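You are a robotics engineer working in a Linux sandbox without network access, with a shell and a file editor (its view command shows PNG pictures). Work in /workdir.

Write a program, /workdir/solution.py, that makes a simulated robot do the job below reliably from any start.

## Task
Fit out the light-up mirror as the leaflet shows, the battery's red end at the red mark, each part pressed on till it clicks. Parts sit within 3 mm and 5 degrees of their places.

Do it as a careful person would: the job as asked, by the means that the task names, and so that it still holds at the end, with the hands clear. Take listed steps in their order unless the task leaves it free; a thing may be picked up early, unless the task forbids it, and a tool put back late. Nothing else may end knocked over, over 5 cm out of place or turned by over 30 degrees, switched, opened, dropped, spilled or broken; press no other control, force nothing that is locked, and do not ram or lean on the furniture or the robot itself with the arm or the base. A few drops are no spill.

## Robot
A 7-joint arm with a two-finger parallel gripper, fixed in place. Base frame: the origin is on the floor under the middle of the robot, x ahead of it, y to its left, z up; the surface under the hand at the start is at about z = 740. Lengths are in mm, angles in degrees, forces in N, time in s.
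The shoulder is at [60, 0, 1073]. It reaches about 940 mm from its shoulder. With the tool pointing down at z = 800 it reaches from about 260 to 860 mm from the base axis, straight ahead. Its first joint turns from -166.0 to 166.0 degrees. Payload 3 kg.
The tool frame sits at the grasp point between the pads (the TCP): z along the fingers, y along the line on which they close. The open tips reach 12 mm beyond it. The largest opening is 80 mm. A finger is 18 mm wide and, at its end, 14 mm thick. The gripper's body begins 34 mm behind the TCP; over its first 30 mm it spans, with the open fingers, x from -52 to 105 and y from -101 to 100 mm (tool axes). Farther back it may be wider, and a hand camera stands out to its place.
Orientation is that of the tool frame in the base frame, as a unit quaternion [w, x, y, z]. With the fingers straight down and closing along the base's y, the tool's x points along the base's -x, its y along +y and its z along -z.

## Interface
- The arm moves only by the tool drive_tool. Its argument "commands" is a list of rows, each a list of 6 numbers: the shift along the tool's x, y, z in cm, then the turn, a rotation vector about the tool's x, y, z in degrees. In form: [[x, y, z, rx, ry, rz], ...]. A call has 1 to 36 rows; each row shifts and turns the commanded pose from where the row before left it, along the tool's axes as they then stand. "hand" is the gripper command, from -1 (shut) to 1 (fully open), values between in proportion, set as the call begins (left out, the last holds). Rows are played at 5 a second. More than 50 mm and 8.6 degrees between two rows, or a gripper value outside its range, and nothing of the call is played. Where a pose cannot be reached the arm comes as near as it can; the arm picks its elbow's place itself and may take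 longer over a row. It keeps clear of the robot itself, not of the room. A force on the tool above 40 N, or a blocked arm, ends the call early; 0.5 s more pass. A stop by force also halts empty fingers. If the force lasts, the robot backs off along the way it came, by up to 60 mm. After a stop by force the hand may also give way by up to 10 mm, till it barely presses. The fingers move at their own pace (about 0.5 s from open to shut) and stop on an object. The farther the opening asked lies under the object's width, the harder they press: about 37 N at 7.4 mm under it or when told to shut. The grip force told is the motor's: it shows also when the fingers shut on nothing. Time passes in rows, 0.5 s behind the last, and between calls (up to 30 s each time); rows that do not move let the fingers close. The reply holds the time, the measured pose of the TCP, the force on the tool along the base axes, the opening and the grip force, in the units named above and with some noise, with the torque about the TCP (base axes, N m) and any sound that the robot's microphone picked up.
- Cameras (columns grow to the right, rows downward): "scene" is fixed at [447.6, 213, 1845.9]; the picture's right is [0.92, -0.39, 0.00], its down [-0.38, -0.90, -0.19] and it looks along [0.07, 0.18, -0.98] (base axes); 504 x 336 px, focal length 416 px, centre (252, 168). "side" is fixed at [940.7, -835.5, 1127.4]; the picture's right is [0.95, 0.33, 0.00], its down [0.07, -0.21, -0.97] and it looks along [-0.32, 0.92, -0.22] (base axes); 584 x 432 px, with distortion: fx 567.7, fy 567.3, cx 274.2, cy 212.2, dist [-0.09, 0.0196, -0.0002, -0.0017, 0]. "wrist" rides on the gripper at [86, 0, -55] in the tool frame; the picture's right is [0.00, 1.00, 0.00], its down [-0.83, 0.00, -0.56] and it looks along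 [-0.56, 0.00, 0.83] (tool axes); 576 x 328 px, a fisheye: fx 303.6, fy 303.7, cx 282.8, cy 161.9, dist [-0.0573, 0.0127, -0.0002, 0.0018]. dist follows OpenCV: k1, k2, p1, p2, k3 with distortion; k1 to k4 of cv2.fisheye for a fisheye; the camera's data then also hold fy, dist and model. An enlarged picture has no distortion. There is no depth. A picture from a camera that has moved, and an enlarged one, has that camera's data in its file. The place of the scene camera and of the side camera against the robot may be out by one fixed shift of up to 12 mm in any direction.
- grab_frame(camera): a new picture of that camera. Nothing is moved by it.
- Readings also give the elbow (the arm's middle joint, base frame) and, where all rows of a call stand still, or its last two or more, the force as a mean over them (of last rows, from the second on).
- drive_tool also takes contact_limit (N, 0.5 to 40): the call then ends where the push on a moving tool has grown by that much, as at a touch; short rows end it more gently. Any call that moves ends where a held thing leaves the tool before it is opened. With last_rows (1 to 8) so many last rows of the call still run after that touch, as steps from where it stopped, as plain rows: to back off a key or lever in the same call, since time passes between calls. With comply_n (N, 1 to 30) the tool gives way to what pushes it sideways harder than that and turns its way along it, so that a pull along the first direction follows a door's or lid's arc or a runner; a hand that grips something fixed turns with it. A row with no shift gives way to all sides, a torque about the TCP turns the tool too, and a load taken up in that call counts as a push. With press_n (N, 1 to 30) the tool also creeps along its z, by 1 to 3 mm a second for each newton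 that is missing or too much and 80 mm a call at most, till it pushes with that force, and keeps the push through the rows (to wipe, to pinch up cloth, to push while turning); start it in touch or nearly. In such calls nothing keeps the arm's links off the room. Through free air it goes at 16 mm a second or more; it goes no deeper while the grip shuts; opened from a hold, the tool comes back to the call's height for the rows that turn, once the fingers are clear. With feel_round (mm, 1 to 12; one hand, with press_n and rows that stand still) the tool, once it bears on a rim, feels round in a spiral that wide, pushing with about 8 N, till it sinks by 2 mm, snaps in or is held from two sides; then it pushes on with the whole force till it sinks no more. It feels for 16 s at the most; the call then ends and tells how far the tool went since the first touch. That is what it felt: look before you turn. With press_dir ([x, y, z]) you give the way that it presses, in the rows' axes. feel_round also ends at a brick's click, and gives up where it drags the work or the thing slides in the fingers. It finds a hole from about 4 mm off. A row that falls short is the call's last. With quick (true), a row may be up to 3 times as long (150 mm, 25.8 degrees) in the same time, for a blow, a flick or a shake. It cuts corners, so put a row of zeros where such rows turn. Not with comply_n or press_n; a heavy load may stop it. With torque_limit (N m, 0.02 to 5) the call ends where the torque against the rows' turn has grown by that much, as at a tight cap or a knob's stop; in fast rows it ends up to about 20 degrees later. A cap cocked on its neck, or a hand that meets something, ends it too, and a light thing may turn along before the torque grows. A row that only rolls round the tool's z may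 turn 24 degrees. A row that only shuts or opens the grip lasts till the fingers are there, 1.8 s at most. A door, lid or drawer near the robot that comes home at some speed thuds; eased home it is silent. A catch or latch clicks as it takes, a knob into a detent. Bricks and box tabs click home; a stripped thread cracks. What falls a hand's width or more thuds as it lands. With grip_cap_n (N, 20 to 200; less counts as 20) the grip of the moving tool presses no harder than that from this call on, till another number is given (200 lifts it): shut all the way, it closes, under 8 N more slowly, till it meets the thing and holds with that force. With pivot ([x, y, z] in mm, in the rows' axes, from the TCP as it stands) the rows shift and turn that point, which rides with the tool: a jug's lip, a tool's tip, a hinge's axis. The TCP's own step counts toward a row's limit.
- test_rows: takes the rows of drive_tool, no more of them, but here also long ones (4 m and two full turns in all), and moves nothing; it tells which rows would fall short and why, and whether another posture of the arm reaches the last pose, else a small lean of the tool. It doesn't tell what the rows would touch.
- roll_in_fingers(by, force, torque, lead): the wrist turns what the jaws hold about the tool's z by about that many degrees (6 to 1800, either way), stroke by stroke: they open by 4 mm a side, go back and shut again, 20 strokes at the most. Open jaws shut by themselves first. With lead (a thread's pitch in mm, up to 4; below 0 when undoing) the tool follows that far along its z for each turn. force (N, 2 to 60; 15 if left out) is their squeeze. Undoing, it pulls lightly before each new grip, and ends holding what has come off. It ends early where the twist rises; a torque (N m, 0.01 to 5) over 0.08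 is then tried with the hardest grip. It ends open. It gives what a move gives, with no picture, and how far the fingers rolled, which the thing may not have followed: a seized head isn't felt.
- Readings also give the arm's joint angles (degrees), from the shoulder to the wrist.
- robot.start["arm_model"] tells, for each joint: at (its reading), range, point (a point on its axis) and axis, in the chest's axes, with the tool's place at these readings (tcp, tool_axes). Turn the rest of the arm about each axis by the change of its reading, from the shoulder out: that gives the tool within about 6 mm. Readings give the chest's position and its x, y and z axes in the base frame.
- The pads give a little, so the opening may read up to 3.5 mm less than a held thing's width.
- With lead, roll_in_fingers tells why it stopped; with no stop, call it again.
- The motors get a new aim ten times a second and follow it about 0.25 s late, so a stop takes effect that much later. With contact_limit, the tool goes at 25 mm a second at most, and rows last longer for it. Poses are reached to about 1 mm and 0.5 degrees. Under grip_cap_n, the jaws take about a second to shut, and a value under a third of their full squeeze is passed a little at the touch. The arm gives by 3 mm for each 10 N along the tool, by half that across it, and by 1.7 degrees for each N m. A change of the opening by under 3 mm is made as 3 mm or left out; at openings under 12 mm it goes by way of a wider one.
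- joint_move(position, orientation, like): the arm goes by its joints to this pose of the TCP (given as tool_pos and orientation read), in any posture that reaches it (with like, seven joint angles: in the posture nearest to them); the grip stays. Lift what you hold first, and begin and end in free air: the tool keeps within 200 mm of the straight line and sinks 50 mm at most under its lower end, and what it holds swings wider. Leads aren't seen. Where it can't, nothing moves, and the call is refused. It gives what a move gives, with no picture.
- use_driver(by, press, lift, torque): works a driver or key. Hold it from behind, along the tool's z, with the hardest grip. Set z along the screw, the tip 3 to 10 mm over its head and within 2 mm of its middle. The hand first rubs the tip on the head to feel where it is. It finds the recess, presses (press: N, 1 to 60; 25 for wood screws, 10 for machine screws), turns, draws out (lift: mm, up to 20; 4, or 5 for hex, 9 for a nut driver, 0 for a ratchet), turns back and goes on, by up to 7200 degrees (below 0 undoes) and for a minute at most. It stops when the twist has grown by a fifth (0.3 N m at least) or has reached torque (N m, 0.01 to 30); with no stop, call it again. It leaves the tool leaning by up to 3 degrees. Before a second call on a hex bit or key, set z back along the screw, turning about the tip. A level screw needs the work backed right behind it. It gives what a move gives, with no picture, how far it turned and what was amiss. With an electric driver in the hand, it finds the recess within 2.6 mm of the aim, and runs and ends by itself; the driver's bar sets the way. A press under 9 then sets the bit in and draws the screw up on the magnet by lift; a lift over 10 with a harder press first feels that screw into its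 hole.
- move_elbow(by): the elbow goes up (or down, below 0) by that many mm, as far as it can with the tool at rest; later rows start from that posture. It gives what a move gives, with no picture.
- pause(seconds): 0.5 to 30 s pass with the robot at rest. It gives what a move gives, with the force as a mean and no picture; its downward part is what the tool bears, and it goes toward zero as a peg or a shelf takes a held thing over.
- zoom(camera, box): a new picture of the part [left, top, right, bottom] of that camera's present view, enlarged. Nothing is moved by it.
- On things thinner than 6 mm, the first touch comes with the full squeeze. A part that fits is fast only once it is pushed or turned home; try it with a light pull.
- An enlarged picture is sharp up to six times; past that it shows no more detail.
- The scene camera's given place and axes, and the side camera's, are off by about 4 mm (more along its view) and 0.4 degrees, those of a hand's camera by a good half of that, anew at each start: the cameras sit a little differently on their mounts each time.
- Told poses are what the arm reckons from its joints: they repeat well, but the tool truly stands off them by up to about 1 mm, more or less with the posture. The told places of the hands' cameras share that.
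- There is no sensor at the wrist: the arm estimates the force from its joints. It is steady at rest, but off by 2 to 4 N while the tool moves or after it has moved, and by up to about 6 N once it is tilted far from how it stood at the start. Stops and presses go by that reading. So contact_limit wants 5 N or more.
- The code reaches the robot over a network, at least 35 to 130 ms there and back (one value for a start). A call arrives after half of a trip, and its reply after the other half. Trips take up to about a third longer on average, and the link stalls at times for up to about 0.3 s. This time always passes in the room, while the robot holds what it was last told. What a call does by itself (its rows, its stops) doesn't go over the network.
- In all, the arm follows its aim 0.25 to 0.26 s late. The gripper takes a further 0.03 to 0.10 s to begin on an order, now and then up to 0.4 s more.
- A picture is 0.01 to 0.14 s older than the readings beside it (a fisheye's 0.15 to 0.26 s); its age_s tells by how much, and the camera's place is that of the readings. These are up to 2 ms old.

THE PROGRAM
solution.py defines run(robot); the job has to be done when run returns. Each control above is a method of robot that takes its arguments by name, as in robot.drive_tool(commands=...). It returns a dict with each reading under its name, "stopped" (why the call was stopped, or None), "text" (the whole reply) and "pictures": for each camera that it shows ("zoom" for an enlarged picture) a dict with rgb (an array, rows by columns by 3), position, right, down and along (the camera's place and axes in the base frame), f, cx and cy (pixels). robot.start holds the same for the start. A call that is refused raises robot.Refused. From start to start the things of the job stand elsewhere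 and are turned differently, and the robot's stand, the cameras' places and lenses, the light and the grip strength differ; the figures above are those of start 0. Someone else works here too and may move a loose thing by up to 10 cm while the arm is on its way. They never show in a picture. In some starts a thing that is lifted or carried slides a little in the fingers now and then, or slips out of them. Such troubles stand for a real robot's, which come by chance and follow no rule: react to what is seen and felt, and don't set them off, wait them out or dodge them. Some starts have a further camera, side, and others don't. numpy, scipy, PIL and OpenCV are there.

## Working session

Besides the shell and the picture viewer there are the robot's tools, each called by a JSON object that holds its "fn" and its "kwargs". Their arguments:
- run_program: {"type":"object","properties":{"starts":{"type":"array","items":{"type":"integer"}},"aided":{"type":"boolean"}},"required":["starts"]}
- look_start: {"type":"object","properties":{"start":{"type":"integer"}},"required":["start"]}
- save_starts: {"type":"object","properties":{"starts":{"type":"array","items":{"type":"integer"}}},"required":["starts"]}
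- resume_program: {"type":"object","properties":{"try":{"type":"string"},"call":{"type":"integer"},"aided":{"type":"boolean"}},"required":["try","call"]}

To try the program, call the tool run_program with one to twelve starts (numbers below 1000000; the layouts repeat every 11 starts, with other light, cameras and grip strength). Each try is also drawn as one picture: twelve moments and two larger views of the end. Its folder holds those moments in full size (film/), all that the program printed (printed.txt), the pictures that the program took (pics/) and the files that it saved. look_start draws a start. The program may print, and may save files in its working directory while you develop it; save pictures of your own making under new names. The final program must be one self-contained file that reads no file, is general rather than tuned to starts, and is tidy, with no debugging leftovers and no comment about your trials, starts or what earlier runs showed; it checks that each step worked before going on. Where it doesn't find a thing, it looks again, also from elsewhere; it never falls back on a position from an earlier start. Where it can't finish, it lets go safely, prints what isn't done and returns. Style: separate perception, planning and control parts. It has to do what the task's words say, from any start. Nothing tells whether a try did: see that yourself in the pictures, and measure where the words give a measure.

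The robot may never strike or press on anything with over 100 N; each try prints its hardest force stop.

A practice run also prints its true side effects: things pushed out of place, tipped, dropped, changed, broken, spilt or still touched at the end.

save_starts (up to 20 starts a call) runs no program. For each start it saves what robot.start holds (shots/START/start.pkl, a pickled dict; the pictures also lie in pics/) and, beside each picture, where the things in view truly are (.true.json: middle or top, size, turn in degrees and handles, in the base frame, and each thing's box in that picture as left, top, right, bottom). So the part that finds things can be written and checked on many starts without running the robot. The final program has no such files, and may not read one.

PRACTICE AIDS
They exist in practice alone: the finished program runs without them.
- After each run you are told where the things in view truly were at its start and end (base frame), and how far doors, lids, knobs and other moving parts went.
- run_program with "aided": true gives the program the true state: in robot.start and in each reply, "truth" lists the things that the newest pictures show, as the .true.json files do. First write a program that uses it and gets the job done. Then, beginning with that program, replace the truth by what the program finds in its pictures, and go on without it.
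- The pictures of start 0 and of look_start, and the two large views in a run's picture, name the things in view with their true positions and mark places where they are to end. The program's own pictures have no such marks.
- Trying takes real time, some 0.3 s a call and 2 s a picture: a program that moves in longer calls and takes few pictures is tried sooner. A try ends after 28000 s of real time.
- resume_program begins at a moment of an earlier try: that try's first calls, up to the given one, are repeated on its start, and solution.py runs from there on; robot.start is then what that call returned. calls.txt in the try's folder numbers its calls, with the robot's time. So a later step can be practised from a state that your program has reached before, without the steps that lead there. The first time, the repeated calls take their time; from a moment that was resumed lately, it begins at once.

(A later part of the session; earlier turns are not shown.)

```bash
cd /workdir && cat src/34_closeups.py src/41_kinematics.py src/51_arm.py
```

```text
MARKED = 0.035   # the least marking of a face that has a label or a hollow


def about(point, motion):
    """The motion, with its turns taken about the point."""
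    return lambda x: shift(*point) @ motion(x) @ shift(*-point)


def red_end_ahead(camera, battery):
    """Whether the battery's red end is where its pose has it."""
    ends = battery.middle + np.outer([22, -22], battery.pose[:3, 0]) + 10 * Z
    red, _, blue = sample(camera.tone, camera.project(ends[:, None] + lattice(*[[-2, 0, 2]] * 2, [0]))).mean(1).T
    return red[0] / (blue[0] + 8) > red[1] / (blue[1] + 8)


def facing(camera, part):
    """How squarely the part's top (above zero) or its underside (below) faces the camera."""
    return unit(camera.eye - part.middle) @ part.pose[:3, 2]


def marking(camera, part):
    """How strongly the top or the underside, whichever faces the camera, is marked."""
    xs, ys = (spaced(-far, far, 0.5) for far in part.kind.telltale[1:])
    face = lattice(xs, ys, [np.sign(facing(camera, part)) * part.kind.size[2] / 2]) + part.kind.middle
    tone = sample(camera.tone, camera.project(apply(part.pose, face))).mean(1).reshape(len(xs), -1)
    return np.percentile(ndimage.gaussian_gradient_magnitude(np.log(tone + 12), 1.5), 95)


def right_way_up(camera, part):
    """The part, turned over if the marks on the face that the camera sees say so."""
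    side = facing(camera, part)
    if abs(side) < 0.35 or (marking(camera, part) > MARKED) == (side * part.kind.telltale[0] > 0):
        return part
    centre = shift(*part.kind.middle)
    return Thing(part.kind, part.pose @ centre @ turn(Y if part.kind.round else X, 180) @ inverse(centre))


def locate_rolled(camera, globe, blockers):
    """Like locate for a globe whose dome is where it seems to be, but which has rolled its mouth upward."""
    def fit(start):
        def motion(x):
            return shift(*x[:2], 0) @ start @ screw([0, 0, 0, *x[2:], 0]) @ inverse(start)

        x, quality = fit_edges(camera, [(GLOBE.shape, start)], motion, [3, 3, 25, 20], blockers, rounds=4)
        axis, centre = (motion(x) @ start)[:3, 2:].T
        return Thing(GLOBE, flat(*centre, bearing(axis)) @ turn(Y, np.degrees(np.arccos(axis[2])))), quality

    spot = *camera.hit(camera.project(globe.pose[:3, 3]), globe.floor + GLOBE.rests[0][2, 3])[:2], globe.floor
    tried = [fit(flat(*spot, yaw) @ pose(rest[:3, :3], rest[2, 3] * Z))
             for rest in GLOBE.rests[2:] for yaw in range(0, 360, 45)]
    return likeliest(tried)


def examine(camera, part, blockers):
    """The part as a close picture shows it, however it lies, and how well the picture bears that out."""
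    kind, tried = part.kind, [either_way(camera, part, 9, 25, blockers)]
    if tried[0][1] < (0.85 if kind is GLOBE else 0.7):
        for rest in kind.rests[:2]:
            for yaw in [0] if Thing(kind, rest).stands_round else range(0, 360 if kind.round else 180, 45):
                other = Thing(kind, flat(*part.middle[:2], part.floor, yaw) @ rest)
                other, quality = locate(camera, other, 12, 25, blockers)
                tried.append((other, quality - 0.03 - 0.04 * (other.rest == 1)))
    found, quality = likeliest(tried)
    if kind is GLOBE and quality < 0.9:
        rolled = locate_rolled(camera, found, blockers)
        found, quality = likeliest([(found, quality), rolled]) if rolled[0].rest > 1 else (found, quality)
    if kind is BATTERY and not red_end_ahead(camera, found):
        found = reversed_part(found)
    return right_way_up(camera, found) if kind.telltale else found, quality


def track_frame(camera, layout, near, blockers):
    """The frame's pose as seen from close by, most exact near a point, and the fit's quality."""
    motion = about(near, lambda x: flat(*x))
    solids, starts = solids_of(layout.frame, layout.on_frame()), lattice([-4, 0, 4], [-4, 0, 4], [0], [-1.2, 0, 1.2])
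    x, quality = track(camera, solids, motion, [0.8, 0.8, 0.35, 0.2], starts, blockers)
    return motion(x) @ layout.frame.pose, quality


def track_held(camera, part, tool, gap):
    """Where a part sits between the pads, along which it can slide and turn, and the fit's quality."""
    centre, blockers = tool @ shift(0, 0, PAD_CENTRE), [apply(tool, finger) for finger in fingers(gap)]
    offset = apply(inverse(centre), part.middle)

    def motion(x):
        return centre @ shift(*offset) @ screw([*x[:3], 0, x[3], 0]) @ shift(*-offset) @ inverse(centre)

    slides = lattice(spaced(-7, 7, 3.6), [0], spaced(-7, 7, 3.6), spaced(-27, 27, 9))
    turns = [[*apply(turn(Y, angle), offset) - offset, angle] for angle in spaced(-99, 99, 9)]
    x, quality = track(camera, [part.solid], motion, [0.6, 0.4, 0.6, 1.5], [*slides, *turns], blockers)
    return motion(x) @ part.pose, quality


def seat_offset(camera, part, blockers):
    """How a part stands off its seat, into which it may be only partly sunk, and the fit's quality."""
    play = part.kind.entry / 2
    x, quality = track(camera, [(part.kind.head, part.pose)], lambda x: shift(*x + play * Z), [0.6, 0.6, 1.5],
                       lattice([0], [0], spaced(-play, play, 9)), blockers)
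    return x + play * Z, quality


def frame_marks(camera, frame, blockers):
    """Points of the frame, in its own axes, and the pixels at which a picture shows them; else None."""
    rough, _ = locate(camera, frame, 25, 4, blockers, rounds=4)
    motion = about(rough.middle, screw)
    x, quality = fit_edges(camera, solids_of(rough), motion, [2, 2, 4, 0.7, 0.7, 0.5], blockers, rounds=2)
    seen = Thing(FRAME, motion(x) @ rough.pose)
    points = visible_edges(camera, solids_of(seen), blockers)[0][::12]
    return (apply(inverse(seen.pose), points), camera.project(points)) if quality > 0.45 else None


def solve_mounting(sightings, frame, mount):
    """The error in the hand camera's told place, the frame, and the worst picture's misfit in pixels.

    Each sighting holds the tool's pose, the camera, and the frame's marks with their pixels.
    """
    def unpack(x):
        return mount @ screw(x[:6]) @ inverse(mount), sliding(frame)(x[6:]) @ frame.pose

    def misses(x):
        error, T = unpack(x)
        return [camera.project(apply(tool @ inverse(error) @ inverse(tool) @ T, points)) - pixels
                for tool, camera, points, pixels in sightings]

    def residuals(x):
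        return np.r_[np.concatenate([miss.ravel() / len(miss) ** 0.5 for miss in misses(x)]), x[:3] / 6, x[3:6]]

    x = optimize.least_squares(residuals, np.zeros(9)).x
    error, T = unpack(x)
    return error, Thing(FRAME, T), max(np.sqrt((miss ** 2).mean()) for miss in misses(x))


def solve_scene(camera, frame, rough):
    """The change of the scene camera's pose that makes it see the frame where that truly is."""
    motion = about(rough.middle, lambda x: flat(*x))
    x, _ = fit_edges(camera, solids_of(rough), motion, [6, 6, 18, 1], rounds=4)
    return frame.pose @ inverse(motion(x) @ rough.pose)
# ======================================================================================
# Planning
# ======================================================================================


class Kinematics:
    """The arm's model; every method works on a batch of postures or poses."""

    def __init__(self, start):
        model, axes = start["arm_model"], np.array(start["chest axes"])
        chest = np.array(start["chest position"])
        self.zero, self.limits = np.radians(model["at"]), np.radians(model["range"])
        self.points = chest + np.array(model["point"]) @ axes
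        self.axes = unit(np.array(model["axis"]) @ axes)
        tool_axes = Rotation.from_matrix((np.array(model["tool_axes"]) @ axes).T).as_matrix()
        self.tool = pose(tool_axes, chest + np.array(model["tcp"]) @ axes)
        self.skew = np.array([np.cross(np.eye(3), axis) for axis in self.axes])
        self.shoulder = self.points[0]

    def azimuth(self, points):
        return bearing(points - self.shoulder)

    def radius(self, points):
        return np.linalg.norm((points - self.shoulder)[..., :2], axis=-1)

    def forward(self, q):
        """The tool's axes and place, and a point on each joint's axis with its direction."""
        R, t = np.tile(np.eye(3), (len(q), 1, 1)), np.zeros((len(q), 3))
        points, axes = np.empty((2, len(q), 7, 3))
        for j, K in enumerate(self.skew):
            points[:, j], axes[:, j] = R @ self.points[j] + t, R @ self.axes[j]
            change = (q[:, j] - self.zero[j])[:, None, None]
            R = R @ (np.eye(3) + np.sin(change) * K + (1 - np.cos(change)) * (K @ K))
            t = points[:, j] - R @ self.points[j]
        return R @ self.tool[:3, :3], R @ self.tool[:3, 3] + t, points, axes

    def refine(self, poses, q, steps):
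        """Postures for the poses, from the guesses q, and whether they reach them."""
        low, high = self.limits.T
        for step in range(steps):
            R, p, points, axes = self.forward(q)
            twist = Rotation.from_matrix(poses[:, :3, :3] @ R.transpose(0, 2, 1)).as_rotvec()
            error = np.hstack([(poses[:, :3, 3] - p) / 300, twist])[..., None]
            Jt = np.concatenate([np.cross(axes, p[:, None] - points) / 300, axes], 2)
            J = Jt.transpose(0, 2, 1)
            drift = -2 * ((2 * q - low - high) / (high - low)) ** 5
            drift[:, 2] -= 0.6 * q[:, 2]
            drift = drift[..., None] * (0.15 if step < steps - 6 else 0)
            dq = (Jt @ np.linalg.solve(J @ Jt + 5e-4 * np.eye(6), error - J @ drift) + drift)[..., 0]
            dq /= np.maximum(1, np.abs(dq).max(1, keepdims=True) / 0.35)
            q = np.clip(q + dq, low + 0.08, high - 0.08)
        return q, np.linalg.norm(error[..., 0], axis=1) < 0.004

    def strain(self, q):
        """How awkward postures are: near a limit, swivelled, or with a straight wrist or elbow."""
        room = np.degrees(np.minimum(q - self.limits[:, 0], self.limits[:, 1] - q))
        near = (np.clip(1 - room / 30, 0, 1) ** 2).sum(1)
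        straight = np.clip(1 - np.degrees(q[:, [3, 5]]) / [45, 35], 0, None) ** 2
        return 4 * near + 3 * straight.sum(1) + 0.5 * q[:, 2] ** 2 + 0.25 * q[:, 4] ** 2

    def solve(self, poses):
        """The easiest posture for each pose and its strain, which is infinite out of reach."""
        poses = np.asarray(poses)
        azimuth = self.azimuth(poses[:, :3, 3] - 200 * poses[:, :3, 2])
        roll = wrap(azimuth + 225 - yaw_of(poses)) - 45
        guess = np.tile([0, 0.3, 0, 1.9, 0, 1.0, 0], (len(poses), 1))
        guess[:, 0], guess[:, 6] = np.radians(azimuth), np.radians(roll)
        q, reached = self.refine(poses, guess, 30)
        return q, np.where(reached, self.strain(q), np.inf)

    def sag(self, q, tool):
        """How much lower the elbow is than in the easiest posture for the tool's pose."""
        elbows = self.forward(np.array([self.solve([tool])[0][0], q]))[2][:, 3]
        return elbows[0, 2] - elbows[1, 2]

    def regrouping(self, q):
        """Tool poses and postures that lead from a tangled posture to a plain one, high over the table.

        The upper arm leans a little and so can swing the elbow round.
        """
        base, _, twist, *_, roll = np.degrees(q)
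        postures = np.radians([[base, -15, twist, 115 - abs(twist) / 6, 0, 85, roll],
                               [np.clip(wrap(base + twist), -120, 120), -15, 0, 115, 0, 80, -45]])
        return zip(map(pose, *self.forward(postures)[:2]), postures)

    def spheres(self, q):
        """Centres and radii of spheres that cover the arm from the upper arm to the flange."""
        R, tcp, points, axes = self.forward(q)
        shoulder, elbow, wrist, side = points[:, 1], points[:, 3], points[:, 4], axes[:, 5]
        balls = [((shoulder + points[:, 2]) / 2, 95), (elbow, 120), (0.65 * elbow + 0.35 * wrist, 85),
                 (0.3 * elbow + 0.7 * wrist + 75 * side, 50), (wrist + 72 * side, 60),
                 (wrist - 12 * side, 60), (tcp - 240 * R[..., 2], 55), (tcp - 185 * R[..., 2], 52)]
        return np.stack([centre for centre, _ in balls], 1), np.array([r for _, r in balls], float)

    def links(self, q):
        """Convex clouds of points round the arm's links in one posture."""
        centres, radii = self.spheres(q[None])
        balls = centres[0][:, None] + 1.15 * radii[:, None, None] * unit(lattice(*[[-1, -0.4, 0.4, 1]] * 3))
        return [np.vstack(pair) for pair in zip(balls, balls[1:])]


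# ======================================================================================
# Control
# ======================================================================================


class Setback(Exception):
    """A step did not work; the job takes stock and tries again."""


class Refuted(Setback):
    """A part that was sighted is not there, or can't be taken."""


class DeadEnd(Exception):
    """The job can't be finished."""


SETBACKS = (Setback, ValueError, QhullError, cv2.error)   # the others come of pictures that make no sense
STILL = [0.0] * 6


def rows_along(poses, pace):
    """Even rows for drive_tool through the poses, each at most pace mm long."""
    poses = np.asarray(poses)
    rotations, places = Rotation.from_matrix(poses[:, :3, :3]), poses[:, :3, 3]
    turns = np.degrees((rotations[:-1].inv() * rotations[1:]).magnitude())
    effort = np.r_[0, np.cumsum(np.maximum(np.linalg.norm(np.diff(places, axis=0), axis=1) / pace, turns / 8) + 1e-6)]
    at = spaced(0, effort[-1], 1)
    rotations, places = Slerp(effort, rotations)(at), np.stack([np.interp(at, effort, line) for line in places.T], 1)
    back = rotations[:-1].inv()
    return np.c_[back.apply(np.diff(places, axis=0)) / 10, (back * rotations[1:]).as_rotvec(degrees=True)].tolist()


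class Arm:
    """Moves the tool and the fingers, always from where they were last measured."""

    def __init__(self, robot):
        self.robot, self.state = robot, robot.start
        self.clicks = 0

    @property
    def tool(self):
        w, x, y, z = self.state["orientation"]
        return pose(Rotation.from_quat([x, y, z, w]).as_matrix(), self.state["tool_pos"])

    @property
    def posture(self):
        return np.radians(self.state["joint angles"])

    @property
    def twisted(self):
        """Whether the upper arm has turned back to front."""
        return abs(self.state["joint angles"][2]) > 100

    @property
    def gap(self):
        return self.state["finger_gap"]

    @property
    def load(self):
        """How hard the tool presses down."""
        return self.state["wrist_force"][2]

    def command(self, control, **arguments):
        """Calls one of the robot's controls; False if it was cut short."""
        try:
            self.state = control(**arguments)
        except self.robot.Refused as refusal:
            raise Setback(f"a move was refused: {refusal}") from None
        self.clicks += "snap" in str(self.state.get("heard"))
        return not self.state["stopped"]

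    def drive(self, rows, **options):
        return all(self.command(self.robot.drive_tool, commands=rows[first:first + 36], **options)
                   for first in range(0, len(rows), 36))

    def raise_elbow(self, height):
        with suppress(Setback):
            self.command(self.robot.move_elbow, by=float(height))

    def take_posture(self, tool, posture):
        x, y, z, w = Rotation.from_matrix(tool[:3, :3]).as_quat().tolist()
        self.command(self.robot.joint_move, position=tool[:3, 3].tolist(), orientation=[w, x, y, z],
                     like=np.degrees(posture).tolist())

    def travel(self, *legs, pace):
        """Along each leg's poses, with a halt between legs so that no corner is cut."""
        legs = [rows_along(leg, pace) for leg in legs]
        rows = [row for leg in legs if np.abs(leg).sum() > 0.02 for row in leg + [STILL]]
        if not self.drive(rows + [STILL] * 2):
            raise Setback(f"a move ended early: {self.state['stopped']}")

    def settle(self, goal):
        """A short straight move, repeated until the tool stands at the goal."""
        for _ in range(3):
            if np.linalg.norm(self.tool[:3, 3] - goal[:3, 3]) > 0.4 or angle_between(self.tool, goal) > 0.4:
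                self.travel([self.tool, goal], pace=15)

    def rise(self, height):
        return self.drive(rows_along([self.tool, raised(self.tool, height)], 15))

    def lower(self, goal, limit, pace):
        """Towards the goal until the push has grown by the limit; returns the height left."""
        self.drive(rows_along([self.tool, goal], pace), contact_limit=limit)
        return self.tool[2, 3] - goal[2, 3]

    def push(self, limit, pace):
        """Straight down until the push reaches the limit, far enough for the arm's give to build it up."""
        self.lower(raised(self.tool, -7 - 0.35 * limit), max(7.0, limit - max(0.0, self.load - 3)), pace)

    def rub(self, limit):
        """Down in small circles, so that a part caught on the rim of its seat slips in."""
        f = np.linspace(0, 1, 33)[:, None]
        steps = 1.5 * np.minimum(1, 8 * np.minimum(f, 1 - f)) * heading(810 * f[:, 0]) - (4 * f ** 0.5 + f) * Z
        self.drive(rows_along([shift(*step) @ self.tool for step in steps], 1), contact_limit=limit)

    def set_gap(self, gap):
        self.drive([STILL] * 3, hand=float(np.clip(gap / 40 - 1, -1, 1)))

    def holds(self, grasp):
        return grasp.width - 4 < self.gap < grasp.span + 1.5


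class Eyes:
    """Takes pictures and puts right the errors in the cameras' told places."""

    def __init__(self, robot, arm):
        self.robot, self.arm = robot, arm
        self.scene, self.lens = (Camera(robot.start["pictures"][name]) for name in ("scene", "wrist"))
        self.mount = inverse(arm.tool) @ self.lens.pose
        self.scene_error = self.wrist_error = np.eye(4)

    def zoom(self, name, corner, size):
        box = [float(edge) for edge in (*corner, *(corner + size))]
        return Camera(self.robot.zoom(camera=name, box=box)["pictures"]["zoom"])

    def overview(self):
        """The scene camera's whole view, and the same three times as large."""
        whole = Camera(self.robot.grab_frame(camera="scene")["pictures"]["scene"])
        size = np.floor(whole.size / 2.9)
        tiles = [self.zoom("scene", step * (whole.size - size), size) for step in lattice(*[[0, 0.5, 1]] * 2)]
        large = stitch(whole, tiles, 3)
        whole.pose = large.pose = self.scene_error @ whole.pose
        return whole, large

    def close_up(self, target, field):
        """A picture by the hand's camera that spans about so many mm at the target."""
        tool, lens = self.arm.tool, self.lens
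        lens.pose = tool @ self.mount
        side = int(min(field * lens.focal[0] / np.linalg.norm(target - lens.eye), lens.size.min()))
        camera = self.zoom("wrist", np.clip(lens.project(target) - side / 2, 0, lens.size - side), side)
        camera.pose = tool @ self.wrist_error @ inverse(tool) @ camera.pose
        return camera

    def finger_blockers(self):
        return [apply(self.arm.tool, finger) for finger in fingers(self.arm.gap)]
```

```bash
cd /workdir && cat src/42_planner.py
```

```text
RELEASE = 7         # how much wider than a part the fingers open to let it go
EASY_RADIUS = 520   # how far from the shoulder the hand turns most freely


class Terrain:
    """The height of whatever stands on the table, on a grid."""

    CELL = 2.0

    def __init__(self, layout, without=None):
        things = [layout.rack, layout.leaflet, *layout.loose, *(layout.seated(*entry) for entry in layout.fitted)]
        if layout.leaflet:
            ridge = shift(*apply(layout.leaflet.pose, Y * LEAFLET.size[1] / 2))
            things.append(Thing(LEAFLET, ridge @ turn(Z, 180) @ inverse(ridge) @ layout.leaflet.pose))
        frame = [layout.frame.solid, *((shape, layout.frame.pose @ T) for shape, T in FITTINGS)] if layout.frame else []
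        points = np.vstack([layout.table[:1], layout.clutter, *(apply(T, shape.points) for shape, T in frame), *(
            apply(thing.pose, thing.kind.shape.points) + 2 * Z for thing in things if thing and thing is not without)])
        self.corner = points[:, :2].min(0) - 80
        self.count = ((np.ptp(points[:, :2], axis=0) + 160) / self.CELL).astype(int)
        heights = np.full(self.count, TABLE_TOP, np.float32)
        np.maximum.at(heights, self.cells(points), points[:, 2].astype(np.float32))
        self.maps = {0: heights}

    def cells(self, points):
        cells = ((points[..., :2] - self.corner) / self.CELL).astype(int).clip(0, self.count - 1)
        return cells[..., 0], cells[..., 1]

    def under(self, points, margin):
        """The greatest height within the margin of each point."""
        if margin not in self.maps:
            reach = int(margin / self.CELL)
            form = cv2.MORPH_ELLIPSE if 1 < reach < 10 else cv2.MORPH_RECT
            self.maps[margin] = cv2.dilate(self.maps[0], cv2.getStructuringElement(form, (2 * reach + 1,) * 2))
        return self.maps[margin][self.cells(points)]

    def clearance(self, poses, cloud, margin, floor=TABLE_TOP):
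        """How far the cloud could sink at each pose before it touches anything."""
        gaps = []
        for batch in np.array_split(poses, len(poses) // 100 + 1):
            points = cloud @ batch[:, :3, :3].transpose(0, 2, 1) + batch[:, None, :3, 3]
            gaps.append((points[..., 2] - np.maximum(self.under(points, margin), floor)).min(1))
        return np.concatenate(gaps)


@dataclass(eq=False)
class Grasp:
    hold: np.ndarray   # the tool's pose in the part's axes
    width: float       # the part's width once it sits squarely between the pads
    span: float        # its extent between the fingers as they come down
    cost: float


@dataclass(eq=False)
class Move:
    """Taking a part and either fitting it or, with no seat, laying it down for a better grasp."""
    cost: float
    part: Thing
    grasp: Grasp
    gap: float
    pick: np.ndarray
    put: np.ndarray = None
    seat: tuple = None


def off_the_floor(tool, gap):
    """The pose, raised just enough for the hand to clear z = 0."""
    return raised(tool, max(0.0, 1.2 - apply(tool, hand(gap))[:, 2].min()))


def squared(hold, planned):
    """A hold once the pads have centred the part and turned it flat against themselves."""
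    offset = inverse(planned) @ hold
    return planned @ screw([offset[0, 3], 0, offset[2, 3], 0, np.degrees(np.arcsin(offset[0, 2])), 0])


def grasps(kind, rest, height, yaw_step=90, rolls=(0,), offsets=(0,)):
    """Grasps at a height on the part's z, or end to end at its middle, for one way of lying."""
    lying, found = kind.rests[rest], []
    yaws = range(0, 360, 180 if Thing(kind, lying).stands_round else yaw_step)
    pitches = 0, -15, 15, -30, 30, -42, -50 if kind is LAMP else -54
    for yaw, pitch, roll, offset in lattice(yaws, pitches, rolls, offsets):
        closing = np.abs(heading(yaw + 90) @ lying[:3, :3])
        endwise = closing[2] > 0.7
        tool = tool_pose(apply(lying, kind.middle if endwise else Z * height), yaw, pitch, roll)
        tool = tool @ shift(offset, 0, -PAD_CENTRE)
        width, points = kind.size[closing > 0.4].min(), apply(inverse(tool) @ lying, kind.shape.points[::3])
        span = max(width, 2 * np.abs(points[np.abs(points[:, 0]) < 11, 1]).max())
        cost = abs(pitch) / (5 if kind in (BUTTON, KNOB) else 40) + abs(roll) / 4 + abs(offset) / 3 + 12 * (1 - closing.max())
        cost += 2 * endwise + 0.6 * (closing[0] > 0.7)
        if span < 72:
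            found.append(Grasp(inverse(lying) @ off_the_floor(tool, span + 7), width, round(span), cost))
    return found


@cache
def fitting_grasps(kind, rest):
    """The grasps that leave the hand upright enough to press the part on."""
    return [grasp for grasp in grasps(kind, rest, kind.grip)
            if abs(grasp.hold[2, 1]) < 0.05 and -31 < pitch_of(grasp.hold) < 41]


@cache
def carrying_grasps(kind, rest, tier):
    """Grasps for moving a part elsewhere: square ones, skewed ones, or also rolled and off-centre."""
    return grasps(kind, rest, kind.waist, *[(), (15,), (15, (0, -12, 12), (0, -4, 4))][tier])


def layings(kind, grasp):
    """The ways of lying in which a part so held can be put down, each with the tool's pose for it."""
    tools = [(rest, lying @ turn(Z, spin) @ grasp.hold)
             for rest, lying in enumerate(kind.rests) for spin in ((0, 180) if kind.round else (0,))]
    return [(rest, tool) for rest, tool in tools if abs(tool[2, 1]) < 0.3 and -56 < pitch_of(tool) < 41]


@cache
def righting_grasps(kind, rest):
    """The grasps with which a part can be put down nearer to upright than it lay."""
    return [grasp for grasp in carrying_grasps(kind, rest, 0)
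            if any(kind.rests[other][2, 2] > kind.rests[rest][2, 2] + 0.5 for other, _ in layings(kind, grasp))]


def by_way_of(middle, ends, share):
    """A value that goes from one end to the other, and keeps to the middle one for half of the way."""
    return np.interp(share, [0, 0.25, 0.75, 1], [ends[0], middle, middle, ends[1]])


class Planner:
    """Chooses grasps, seats and routes that keep the hand clear and the arm at ease."""

    def __init__(self, kinematics, layout):
        self.kinematics, self.layout = kinematics, layout
        self.failed = []   # tool poses that the arm failed to get to

    def rate(self, poses, gap, terrain):
        """The cost of having the tool at each pose; infinite where it can't be."""
        poses = np.asarray(poses)
        cost = np.full(len(poses), np.inf)
        free = terrain.clearance(poses, hand(gap), 2) > 0.3
        if not free.any():
            return cost
        poses, tips = poses[free], np.vstack(fingers(gap))
        q, strain = self.kinematics.solve(poses)
        cost[free] = strain + self.arm_risk(q, terrain)
        for tool in self.failed:
            cost[free] += 4 * (np.linalg.norm(poses[:, :2, 3] - tool[:2, 3], axis=1) < 50) * (
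                np.linalg.norm(poses[:, :3, :3] - tool[:3, :3], axis=(1, 2)) < 0.3)
        for margin, weight in ((4, 1.5), (8, 0.7), (16, 0.3)):
            cost[free] += weight * (terrain.clearance(poses, tips, margin) < 0.3)
            cost[free] += 2 * weight * (1 - terrain.clearance(poses, GRIPPER_BODY, margin) / 5).clip(0, 1)
        return cost

    def arm_risk(self, q, terrain):
        """Infinite where the arm would come down on something, or the wrist on the robot's stand."""
        centres, radii = self.kinematics.spheres(q)
        low = (centres[..., 2] - radii < terrain.under(centres, 60))[:, 1:].any(1)
        near = (self.kinematics.radius(centres) - radii)[:, 4:].min(1)
        return np.where(low | (near < 140), np.inf, 3 * (1 - (near - 140) / 60).clip(0, 1))

    def picks(self, part, choices, terrain):
        """The moves that take the part where it lies by one of the grasps, the best first."""
        spins, moves = part.kind.spins if part.stands_round else [0], []
        for span in {grasp.span for grasp in choices}:
            group = [grasp for grasp in choices if grasp.span == span]
            poses = np.array([[part.pose @ turn(Z, spin) @ grasp.hold for spin in spins] for grasp in group])
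            for spare, penalty in ((13, 0), (6, 0.8)):
                costs = self.rate(poses.reshape(-1, 4, 4), span + spare, terrain).reshape(len(group), -1) + penalty
                moves += [Move(grasp.cost + row.min(), part, grasp, span + spare, tools[row.argmin()])
                          for grasp, row, tools in zip(group, costs, poses) if row.min() < np.inf]
        return sorted(moves, key=lambda move: move.cost)

    def seating(self, kind, seat, grasp, terrain):
        """The cost and the tool's pose of the best way to fit a part held by this grasp."""
        poses = [self.layout.seated(kind, seat).pose @ turn(Z, spin) @ grasp.hold for spin in kind.spins]
        costs = self.rate(poses, grasp.width + RELEASE, terrain)
        return costs.min(), poses[costs.argmin()]

    def next_seat(self, kind):
        """The empty seat that is the hardest to get at, so that other parts don't block it."""
        terrain = Terrain(self.layout)
        costs = {seat: min(self.seating(kind, seat, grasp, terrain)[0] for grasp in fitting_grasps(kind, 0))
                 for seat in self.layout.empty_seats(kind)}
        return max(costs, key=lambda seat: costs[seat] if costs[seat] < np.inf else -1)

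    def next_move(self, parts, seat):
        """A move towards filling the seat, with the part nearest to the frame that is easy to take."""
        kind, moves = parts[0].kind, []
        for part in sorted(parts, key=lambda part: np.linalg.norm(part.middle - self.layout.frame.middle)):
            terrain = Terrain(self.layout, part)
            seatings = [{grasp: self.seating(kind, seat, grasp, terrain) for grasp in fitting_grasps(kind, rest)}
                        for rest in range(len(kind.rests))]
            ease, options = min(cost for options in seatings for cost, _ in options.values()), seatings[part.rest]
            for move in self.picks(part, options, terrain):
                cost, put = options[move.grasp]
                moves.append(replace(move, cost=move.cost + cost, put=put, seat=seat))
            for tier, bearable in enumerate((4, 5, 8)):
                if all(move.cost > ease + bearable for move in moves):
                    picks = self.picks(part, carrying_grasps(kind, part.rest, tier), terrain)[:8]
                    picks += self.picks(part, righting_grasps(kind, part.rest), terrain)[:4 * (tier == 1)]
                    moves += self.relayings(picks, seatings, terrain)
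            if any(move.cost < ease + 6 for move in moves):
                break
        return min((move for move in moves if move.cost < np.inf), key=lambda move: move.cost, default=None)

    def free_spots(self, terrain):
        """Bare places well inside the table and within easy reach, each turned in every way."""
        spots = lattice(*[np.arange(-900, 901, 50)] * 2, [TABLE_TOP])
        radius, inset = self.kinematics.radius(spots), self.layout.inset(spots)
        spots = spots[(radius > 330) & (radius < 720) & (inset > 90) & (terrain.under(spots, 44) == TABLE_TOP)]
        spots = spots[np.argsort(np.linalg.norm(spots - self.layout.frame.middle, axis=1))[:40]]
        return np.array([flat(*spot, yaw) for spot in spots for yaw in range(0, 360, 30)]).reshape(-1, 4, 4)

    def onward(self, kind, rest, options, spots, terrain):
        """The cost of going on with a part laid at each spot: of fitting it, or else of righting it further."""
        plans = [(cost + grasp.cost, grasp) for grasp, (cost, _) in options.items() if cost < np.inf]
        plans = plans or [(30 - 30 * kind.rests[rest][2, 2] + grasp.cost / 10, grasp) for grasp in righting_grasps(kind, rest)]
        return np.min([np.full(len(spots), np.inf), *(
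            cost + self.rate(spots @ kind.rests[rest] @ grasp.hold, grasp.span + 13, terrain)
            for cost, grasp in sorted(plans, key=lambda plan: plan[0])[:2])], 0)

    def relayings(self, picks, seatings, terrain):
        """Moves that lay a part down where, and in such a way that, it can be taken for fitting."""
        spots, onward, moves = self.free_spots(terrain), {}, []
        for move in picks if len(spots) else ():
            kind = move.part.kind
            for rest, tool in layings(kind, move.grasp):
                if rest not in onward:
                    onward[rest] = self.onward(kind, rest, seatings[rest], spots, terrain)
                best = np.argsort(onward[rest])[:40]
                poses = spots[best] @ raised(off_the_floor(tool, move.gap), 0.3)
                costs = onward[rest][best] + self.rate(poses, move.gap, terrain) + 1 + (rest != move.part.rest)
                costs += np.linalg.norm(spots[best, :3, 3] - move.part.middle, axis=1) / 600
                moves.append(replace(move, cost=move.cost + costs.min(), put=poses[costs.argmin()]))
        return moves

    def travel_height(self, poses, cloud, terrain):
        """The least height of the tool at which the cloud passes safely over everything."""
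        floor = max([TABLE_TOP + GLOBE.size[1], *(self.layout.seated(*entry).hull[:, 2].max()
                                                   for entry in self.layout.fitted)])
        return poses[:, 2, 3] + 12 - terrain.clearance(poses, cloud, 24, floor)

    def aloft(self, tool, cloud):
        """The pose, raised if need be to a safe height."""
        return raised(tool, max(0, self.travel_height(tool[None], cloud, Terrain(self.layout))[0] - tool[2, 3]))

    def paths(self, start, goal):
        """Ways between two poses: straight or round the robot, turning either way and sooner or later."""
        f, ends = np.linspace(0, 1, 25), np.array([start, goal])
        places, yaws, pitches, rolls = ends[:, :3, 3], yaw_of(ends), pitch_of(ends), roll_of(ends)
        azimuths, radii = self.kinematics.azimuth(places), self.kinematics.radius(places)
        swings = [swing for swing in wrap(yaws[1] - yaws[0]) + np.array([0, -360, 360]) if abs(swing) < 420]
        early, late, paths = (2 * f).clip(0, 1), (2 * f - 1).clip(0, 1), []
        for moved, turned in ((f, f), (early, late), (late, early)):
            straight = places[0] + np.outer(moved, places[1] - places[0])
            outward = heading(np.interp(moved, [0, 1], azimuths))
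            curves = [np.c_[(self.kinematics.shoulder + radius[:, None] * outward)[:, :2], straight[:, 2]]
                      for radius in (np.interp(moved, [0, 1], radii), by_way_of(EASY_RADIUS, radii, f))]
            tilts = np.interp(turned, [0, 1], pitches), by_way_of(0, pitches, turned)
            paths += [tool_pose(line, yaws[0] + turned * swing, tilt, np.interp(turned, [0, 1], rolls))
                      for line in (straight, *curves) for swing in swings for tilt in tilts]
        return np.array(paths)

    def route(self, start, posture, goal, cloud, laden):
        """The poses of the best way across, at a safe height; None if the arm can follow none."""
        paths, terrain = self.paths(start, goal), Terrain(self.layout)
        for path in paths:
            path[:, 2, 3] = np.maximum(path[:, 2, 3], self.travel_height(path, cloud[::2], terrain).max())
        q, worst = np.tile(posture, (len(paths), 1)), np.zeros(len(paths))
        for step in range(paths.shape[1]):
            q, reached = self.kinematics.refine(paths[:, step], q, 8 if 0 < step < 20 else 16)
            strain = np.where(reached, self.kinematics.strain(q), np.inf)
            worst = np.maximum(worst, strain + (self.arm_risk(q, terrain) if step else 0))
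        length = np.linalg.norm(np.diff(paths[..., :3, :] * [300, 300, 300, 1], axis=1), axis=(2, 3)).sum(1)
        costs = 0.5 * worst + strain + length / 1000 + paths[:, :, 2, 3].max(1) / 200
        costs += laden * (1 - self.layout.inset(paths[:, :, :3, 3]).min(1) / 40).clip(0, 3)
        return paths[costs.argmin()] if costs.min() < np.inf else None

    def vantage(self, target, distance, mount, pitch, yaws, now):
        """The easiest pose, of those with these yaws, from which the hand's camera faces the target."""
        poses = []
        for yaw in yaws:
            tool = tool_pose(target, yaw, pitch)
            camera = tool @ mount
            poses.append(shift(*target - distance * camera[:3, 2] - camera[:3, 3]) @ tool)
        terrain, poses = Terrain(self.layout), np.array(poses)
        lifts = (self.travel_height(poses, hand(80), terrain) - poses[:, 2, 3]).clip(0)
        poses[:, 2, 3] += lifts
        costs = self.rate(poses, 80, terrain) + lifts / 30 + np.abs(wrap(yaws - yaw_of(now))) / 400
        return poses[costs.argmin()] if costs.min() < np.inf else None

    def looking(self, pick):
        """A pose short of a grasp from which the hand's camera sees the part, as far back as is easy."""
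        poses = [raised(pick @ shift(0, 0, -back), 15 + (45 - back) / 2) for back in (45, 22, 0)]
        return poses[np.argmin(self.kinematics.solve(poses)[1] + [0, 1.5, 3])]

    def poking(self, part):
        """The easiest pose that has the shut fingertips on top of the part."""
        top = np.r_[part.middle[:2], part.hull[:, 2].max() + FINGER[:, 2].max()]
        poses = [tool_pose(top, yaw) for yaw in range(0, 360, 15)]
        return poses[self.rate(poses, 0, Terrain(self.layout)).argmin()]

    def lookouts(self):
        """Places spread over the part of the table that the arm can reach, from side to side."""
        spots = lattice(*[np.arange(-880, 881, 220)] * 2, [TABLE_TOP])
        radius = self.kinematics.radius(spots)
        spots = spots[(radius > 250) & (radius < 860) & (self.layout.inset(spots) > -40)]
        return spots[np.argsort(self.kinematics.azimuth(spots))]

    def parking(self, eye, tool, avoid=None):
        """A pose beside the table at which the arm hides little of it, if need be away from another."""
        kinematics, table = self.kinematics, self.layout.table[::12]
        table = table[kinematics.radius(table) < 900]
        azimuths, now = np.arange(-100.0, 101, 10), kinematics.azimuth(tool[:3, 3])
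        poses = np.array([tool_pose([*(kinematics.shoulder + 400 * heading(a))[:2], 1020], a + 135) for a in azimuths])
        centres, radii = kinematics.spheres(kinematics.solve(poses)[0])
        centres, radii = np.hstack([centres, poses[:, None, :3, 3] + 60 * Z]), np.r_[radii, 115]
        off_ray = np.linalg.norm(np.cross((centres - eye)[:, :, None], unit(table - eye)), axis=-1)
        costs = (off_ray < radii[:, None] + 20).any(1).mean(1) + 2e-4 * np.abs(azimuths - now)
        if avoid is not None:
            costs += np.abs(azimuths - kinematics.azimuth(avoid[:3, 3])) < 70
        return poses[costs.argmin()]
```

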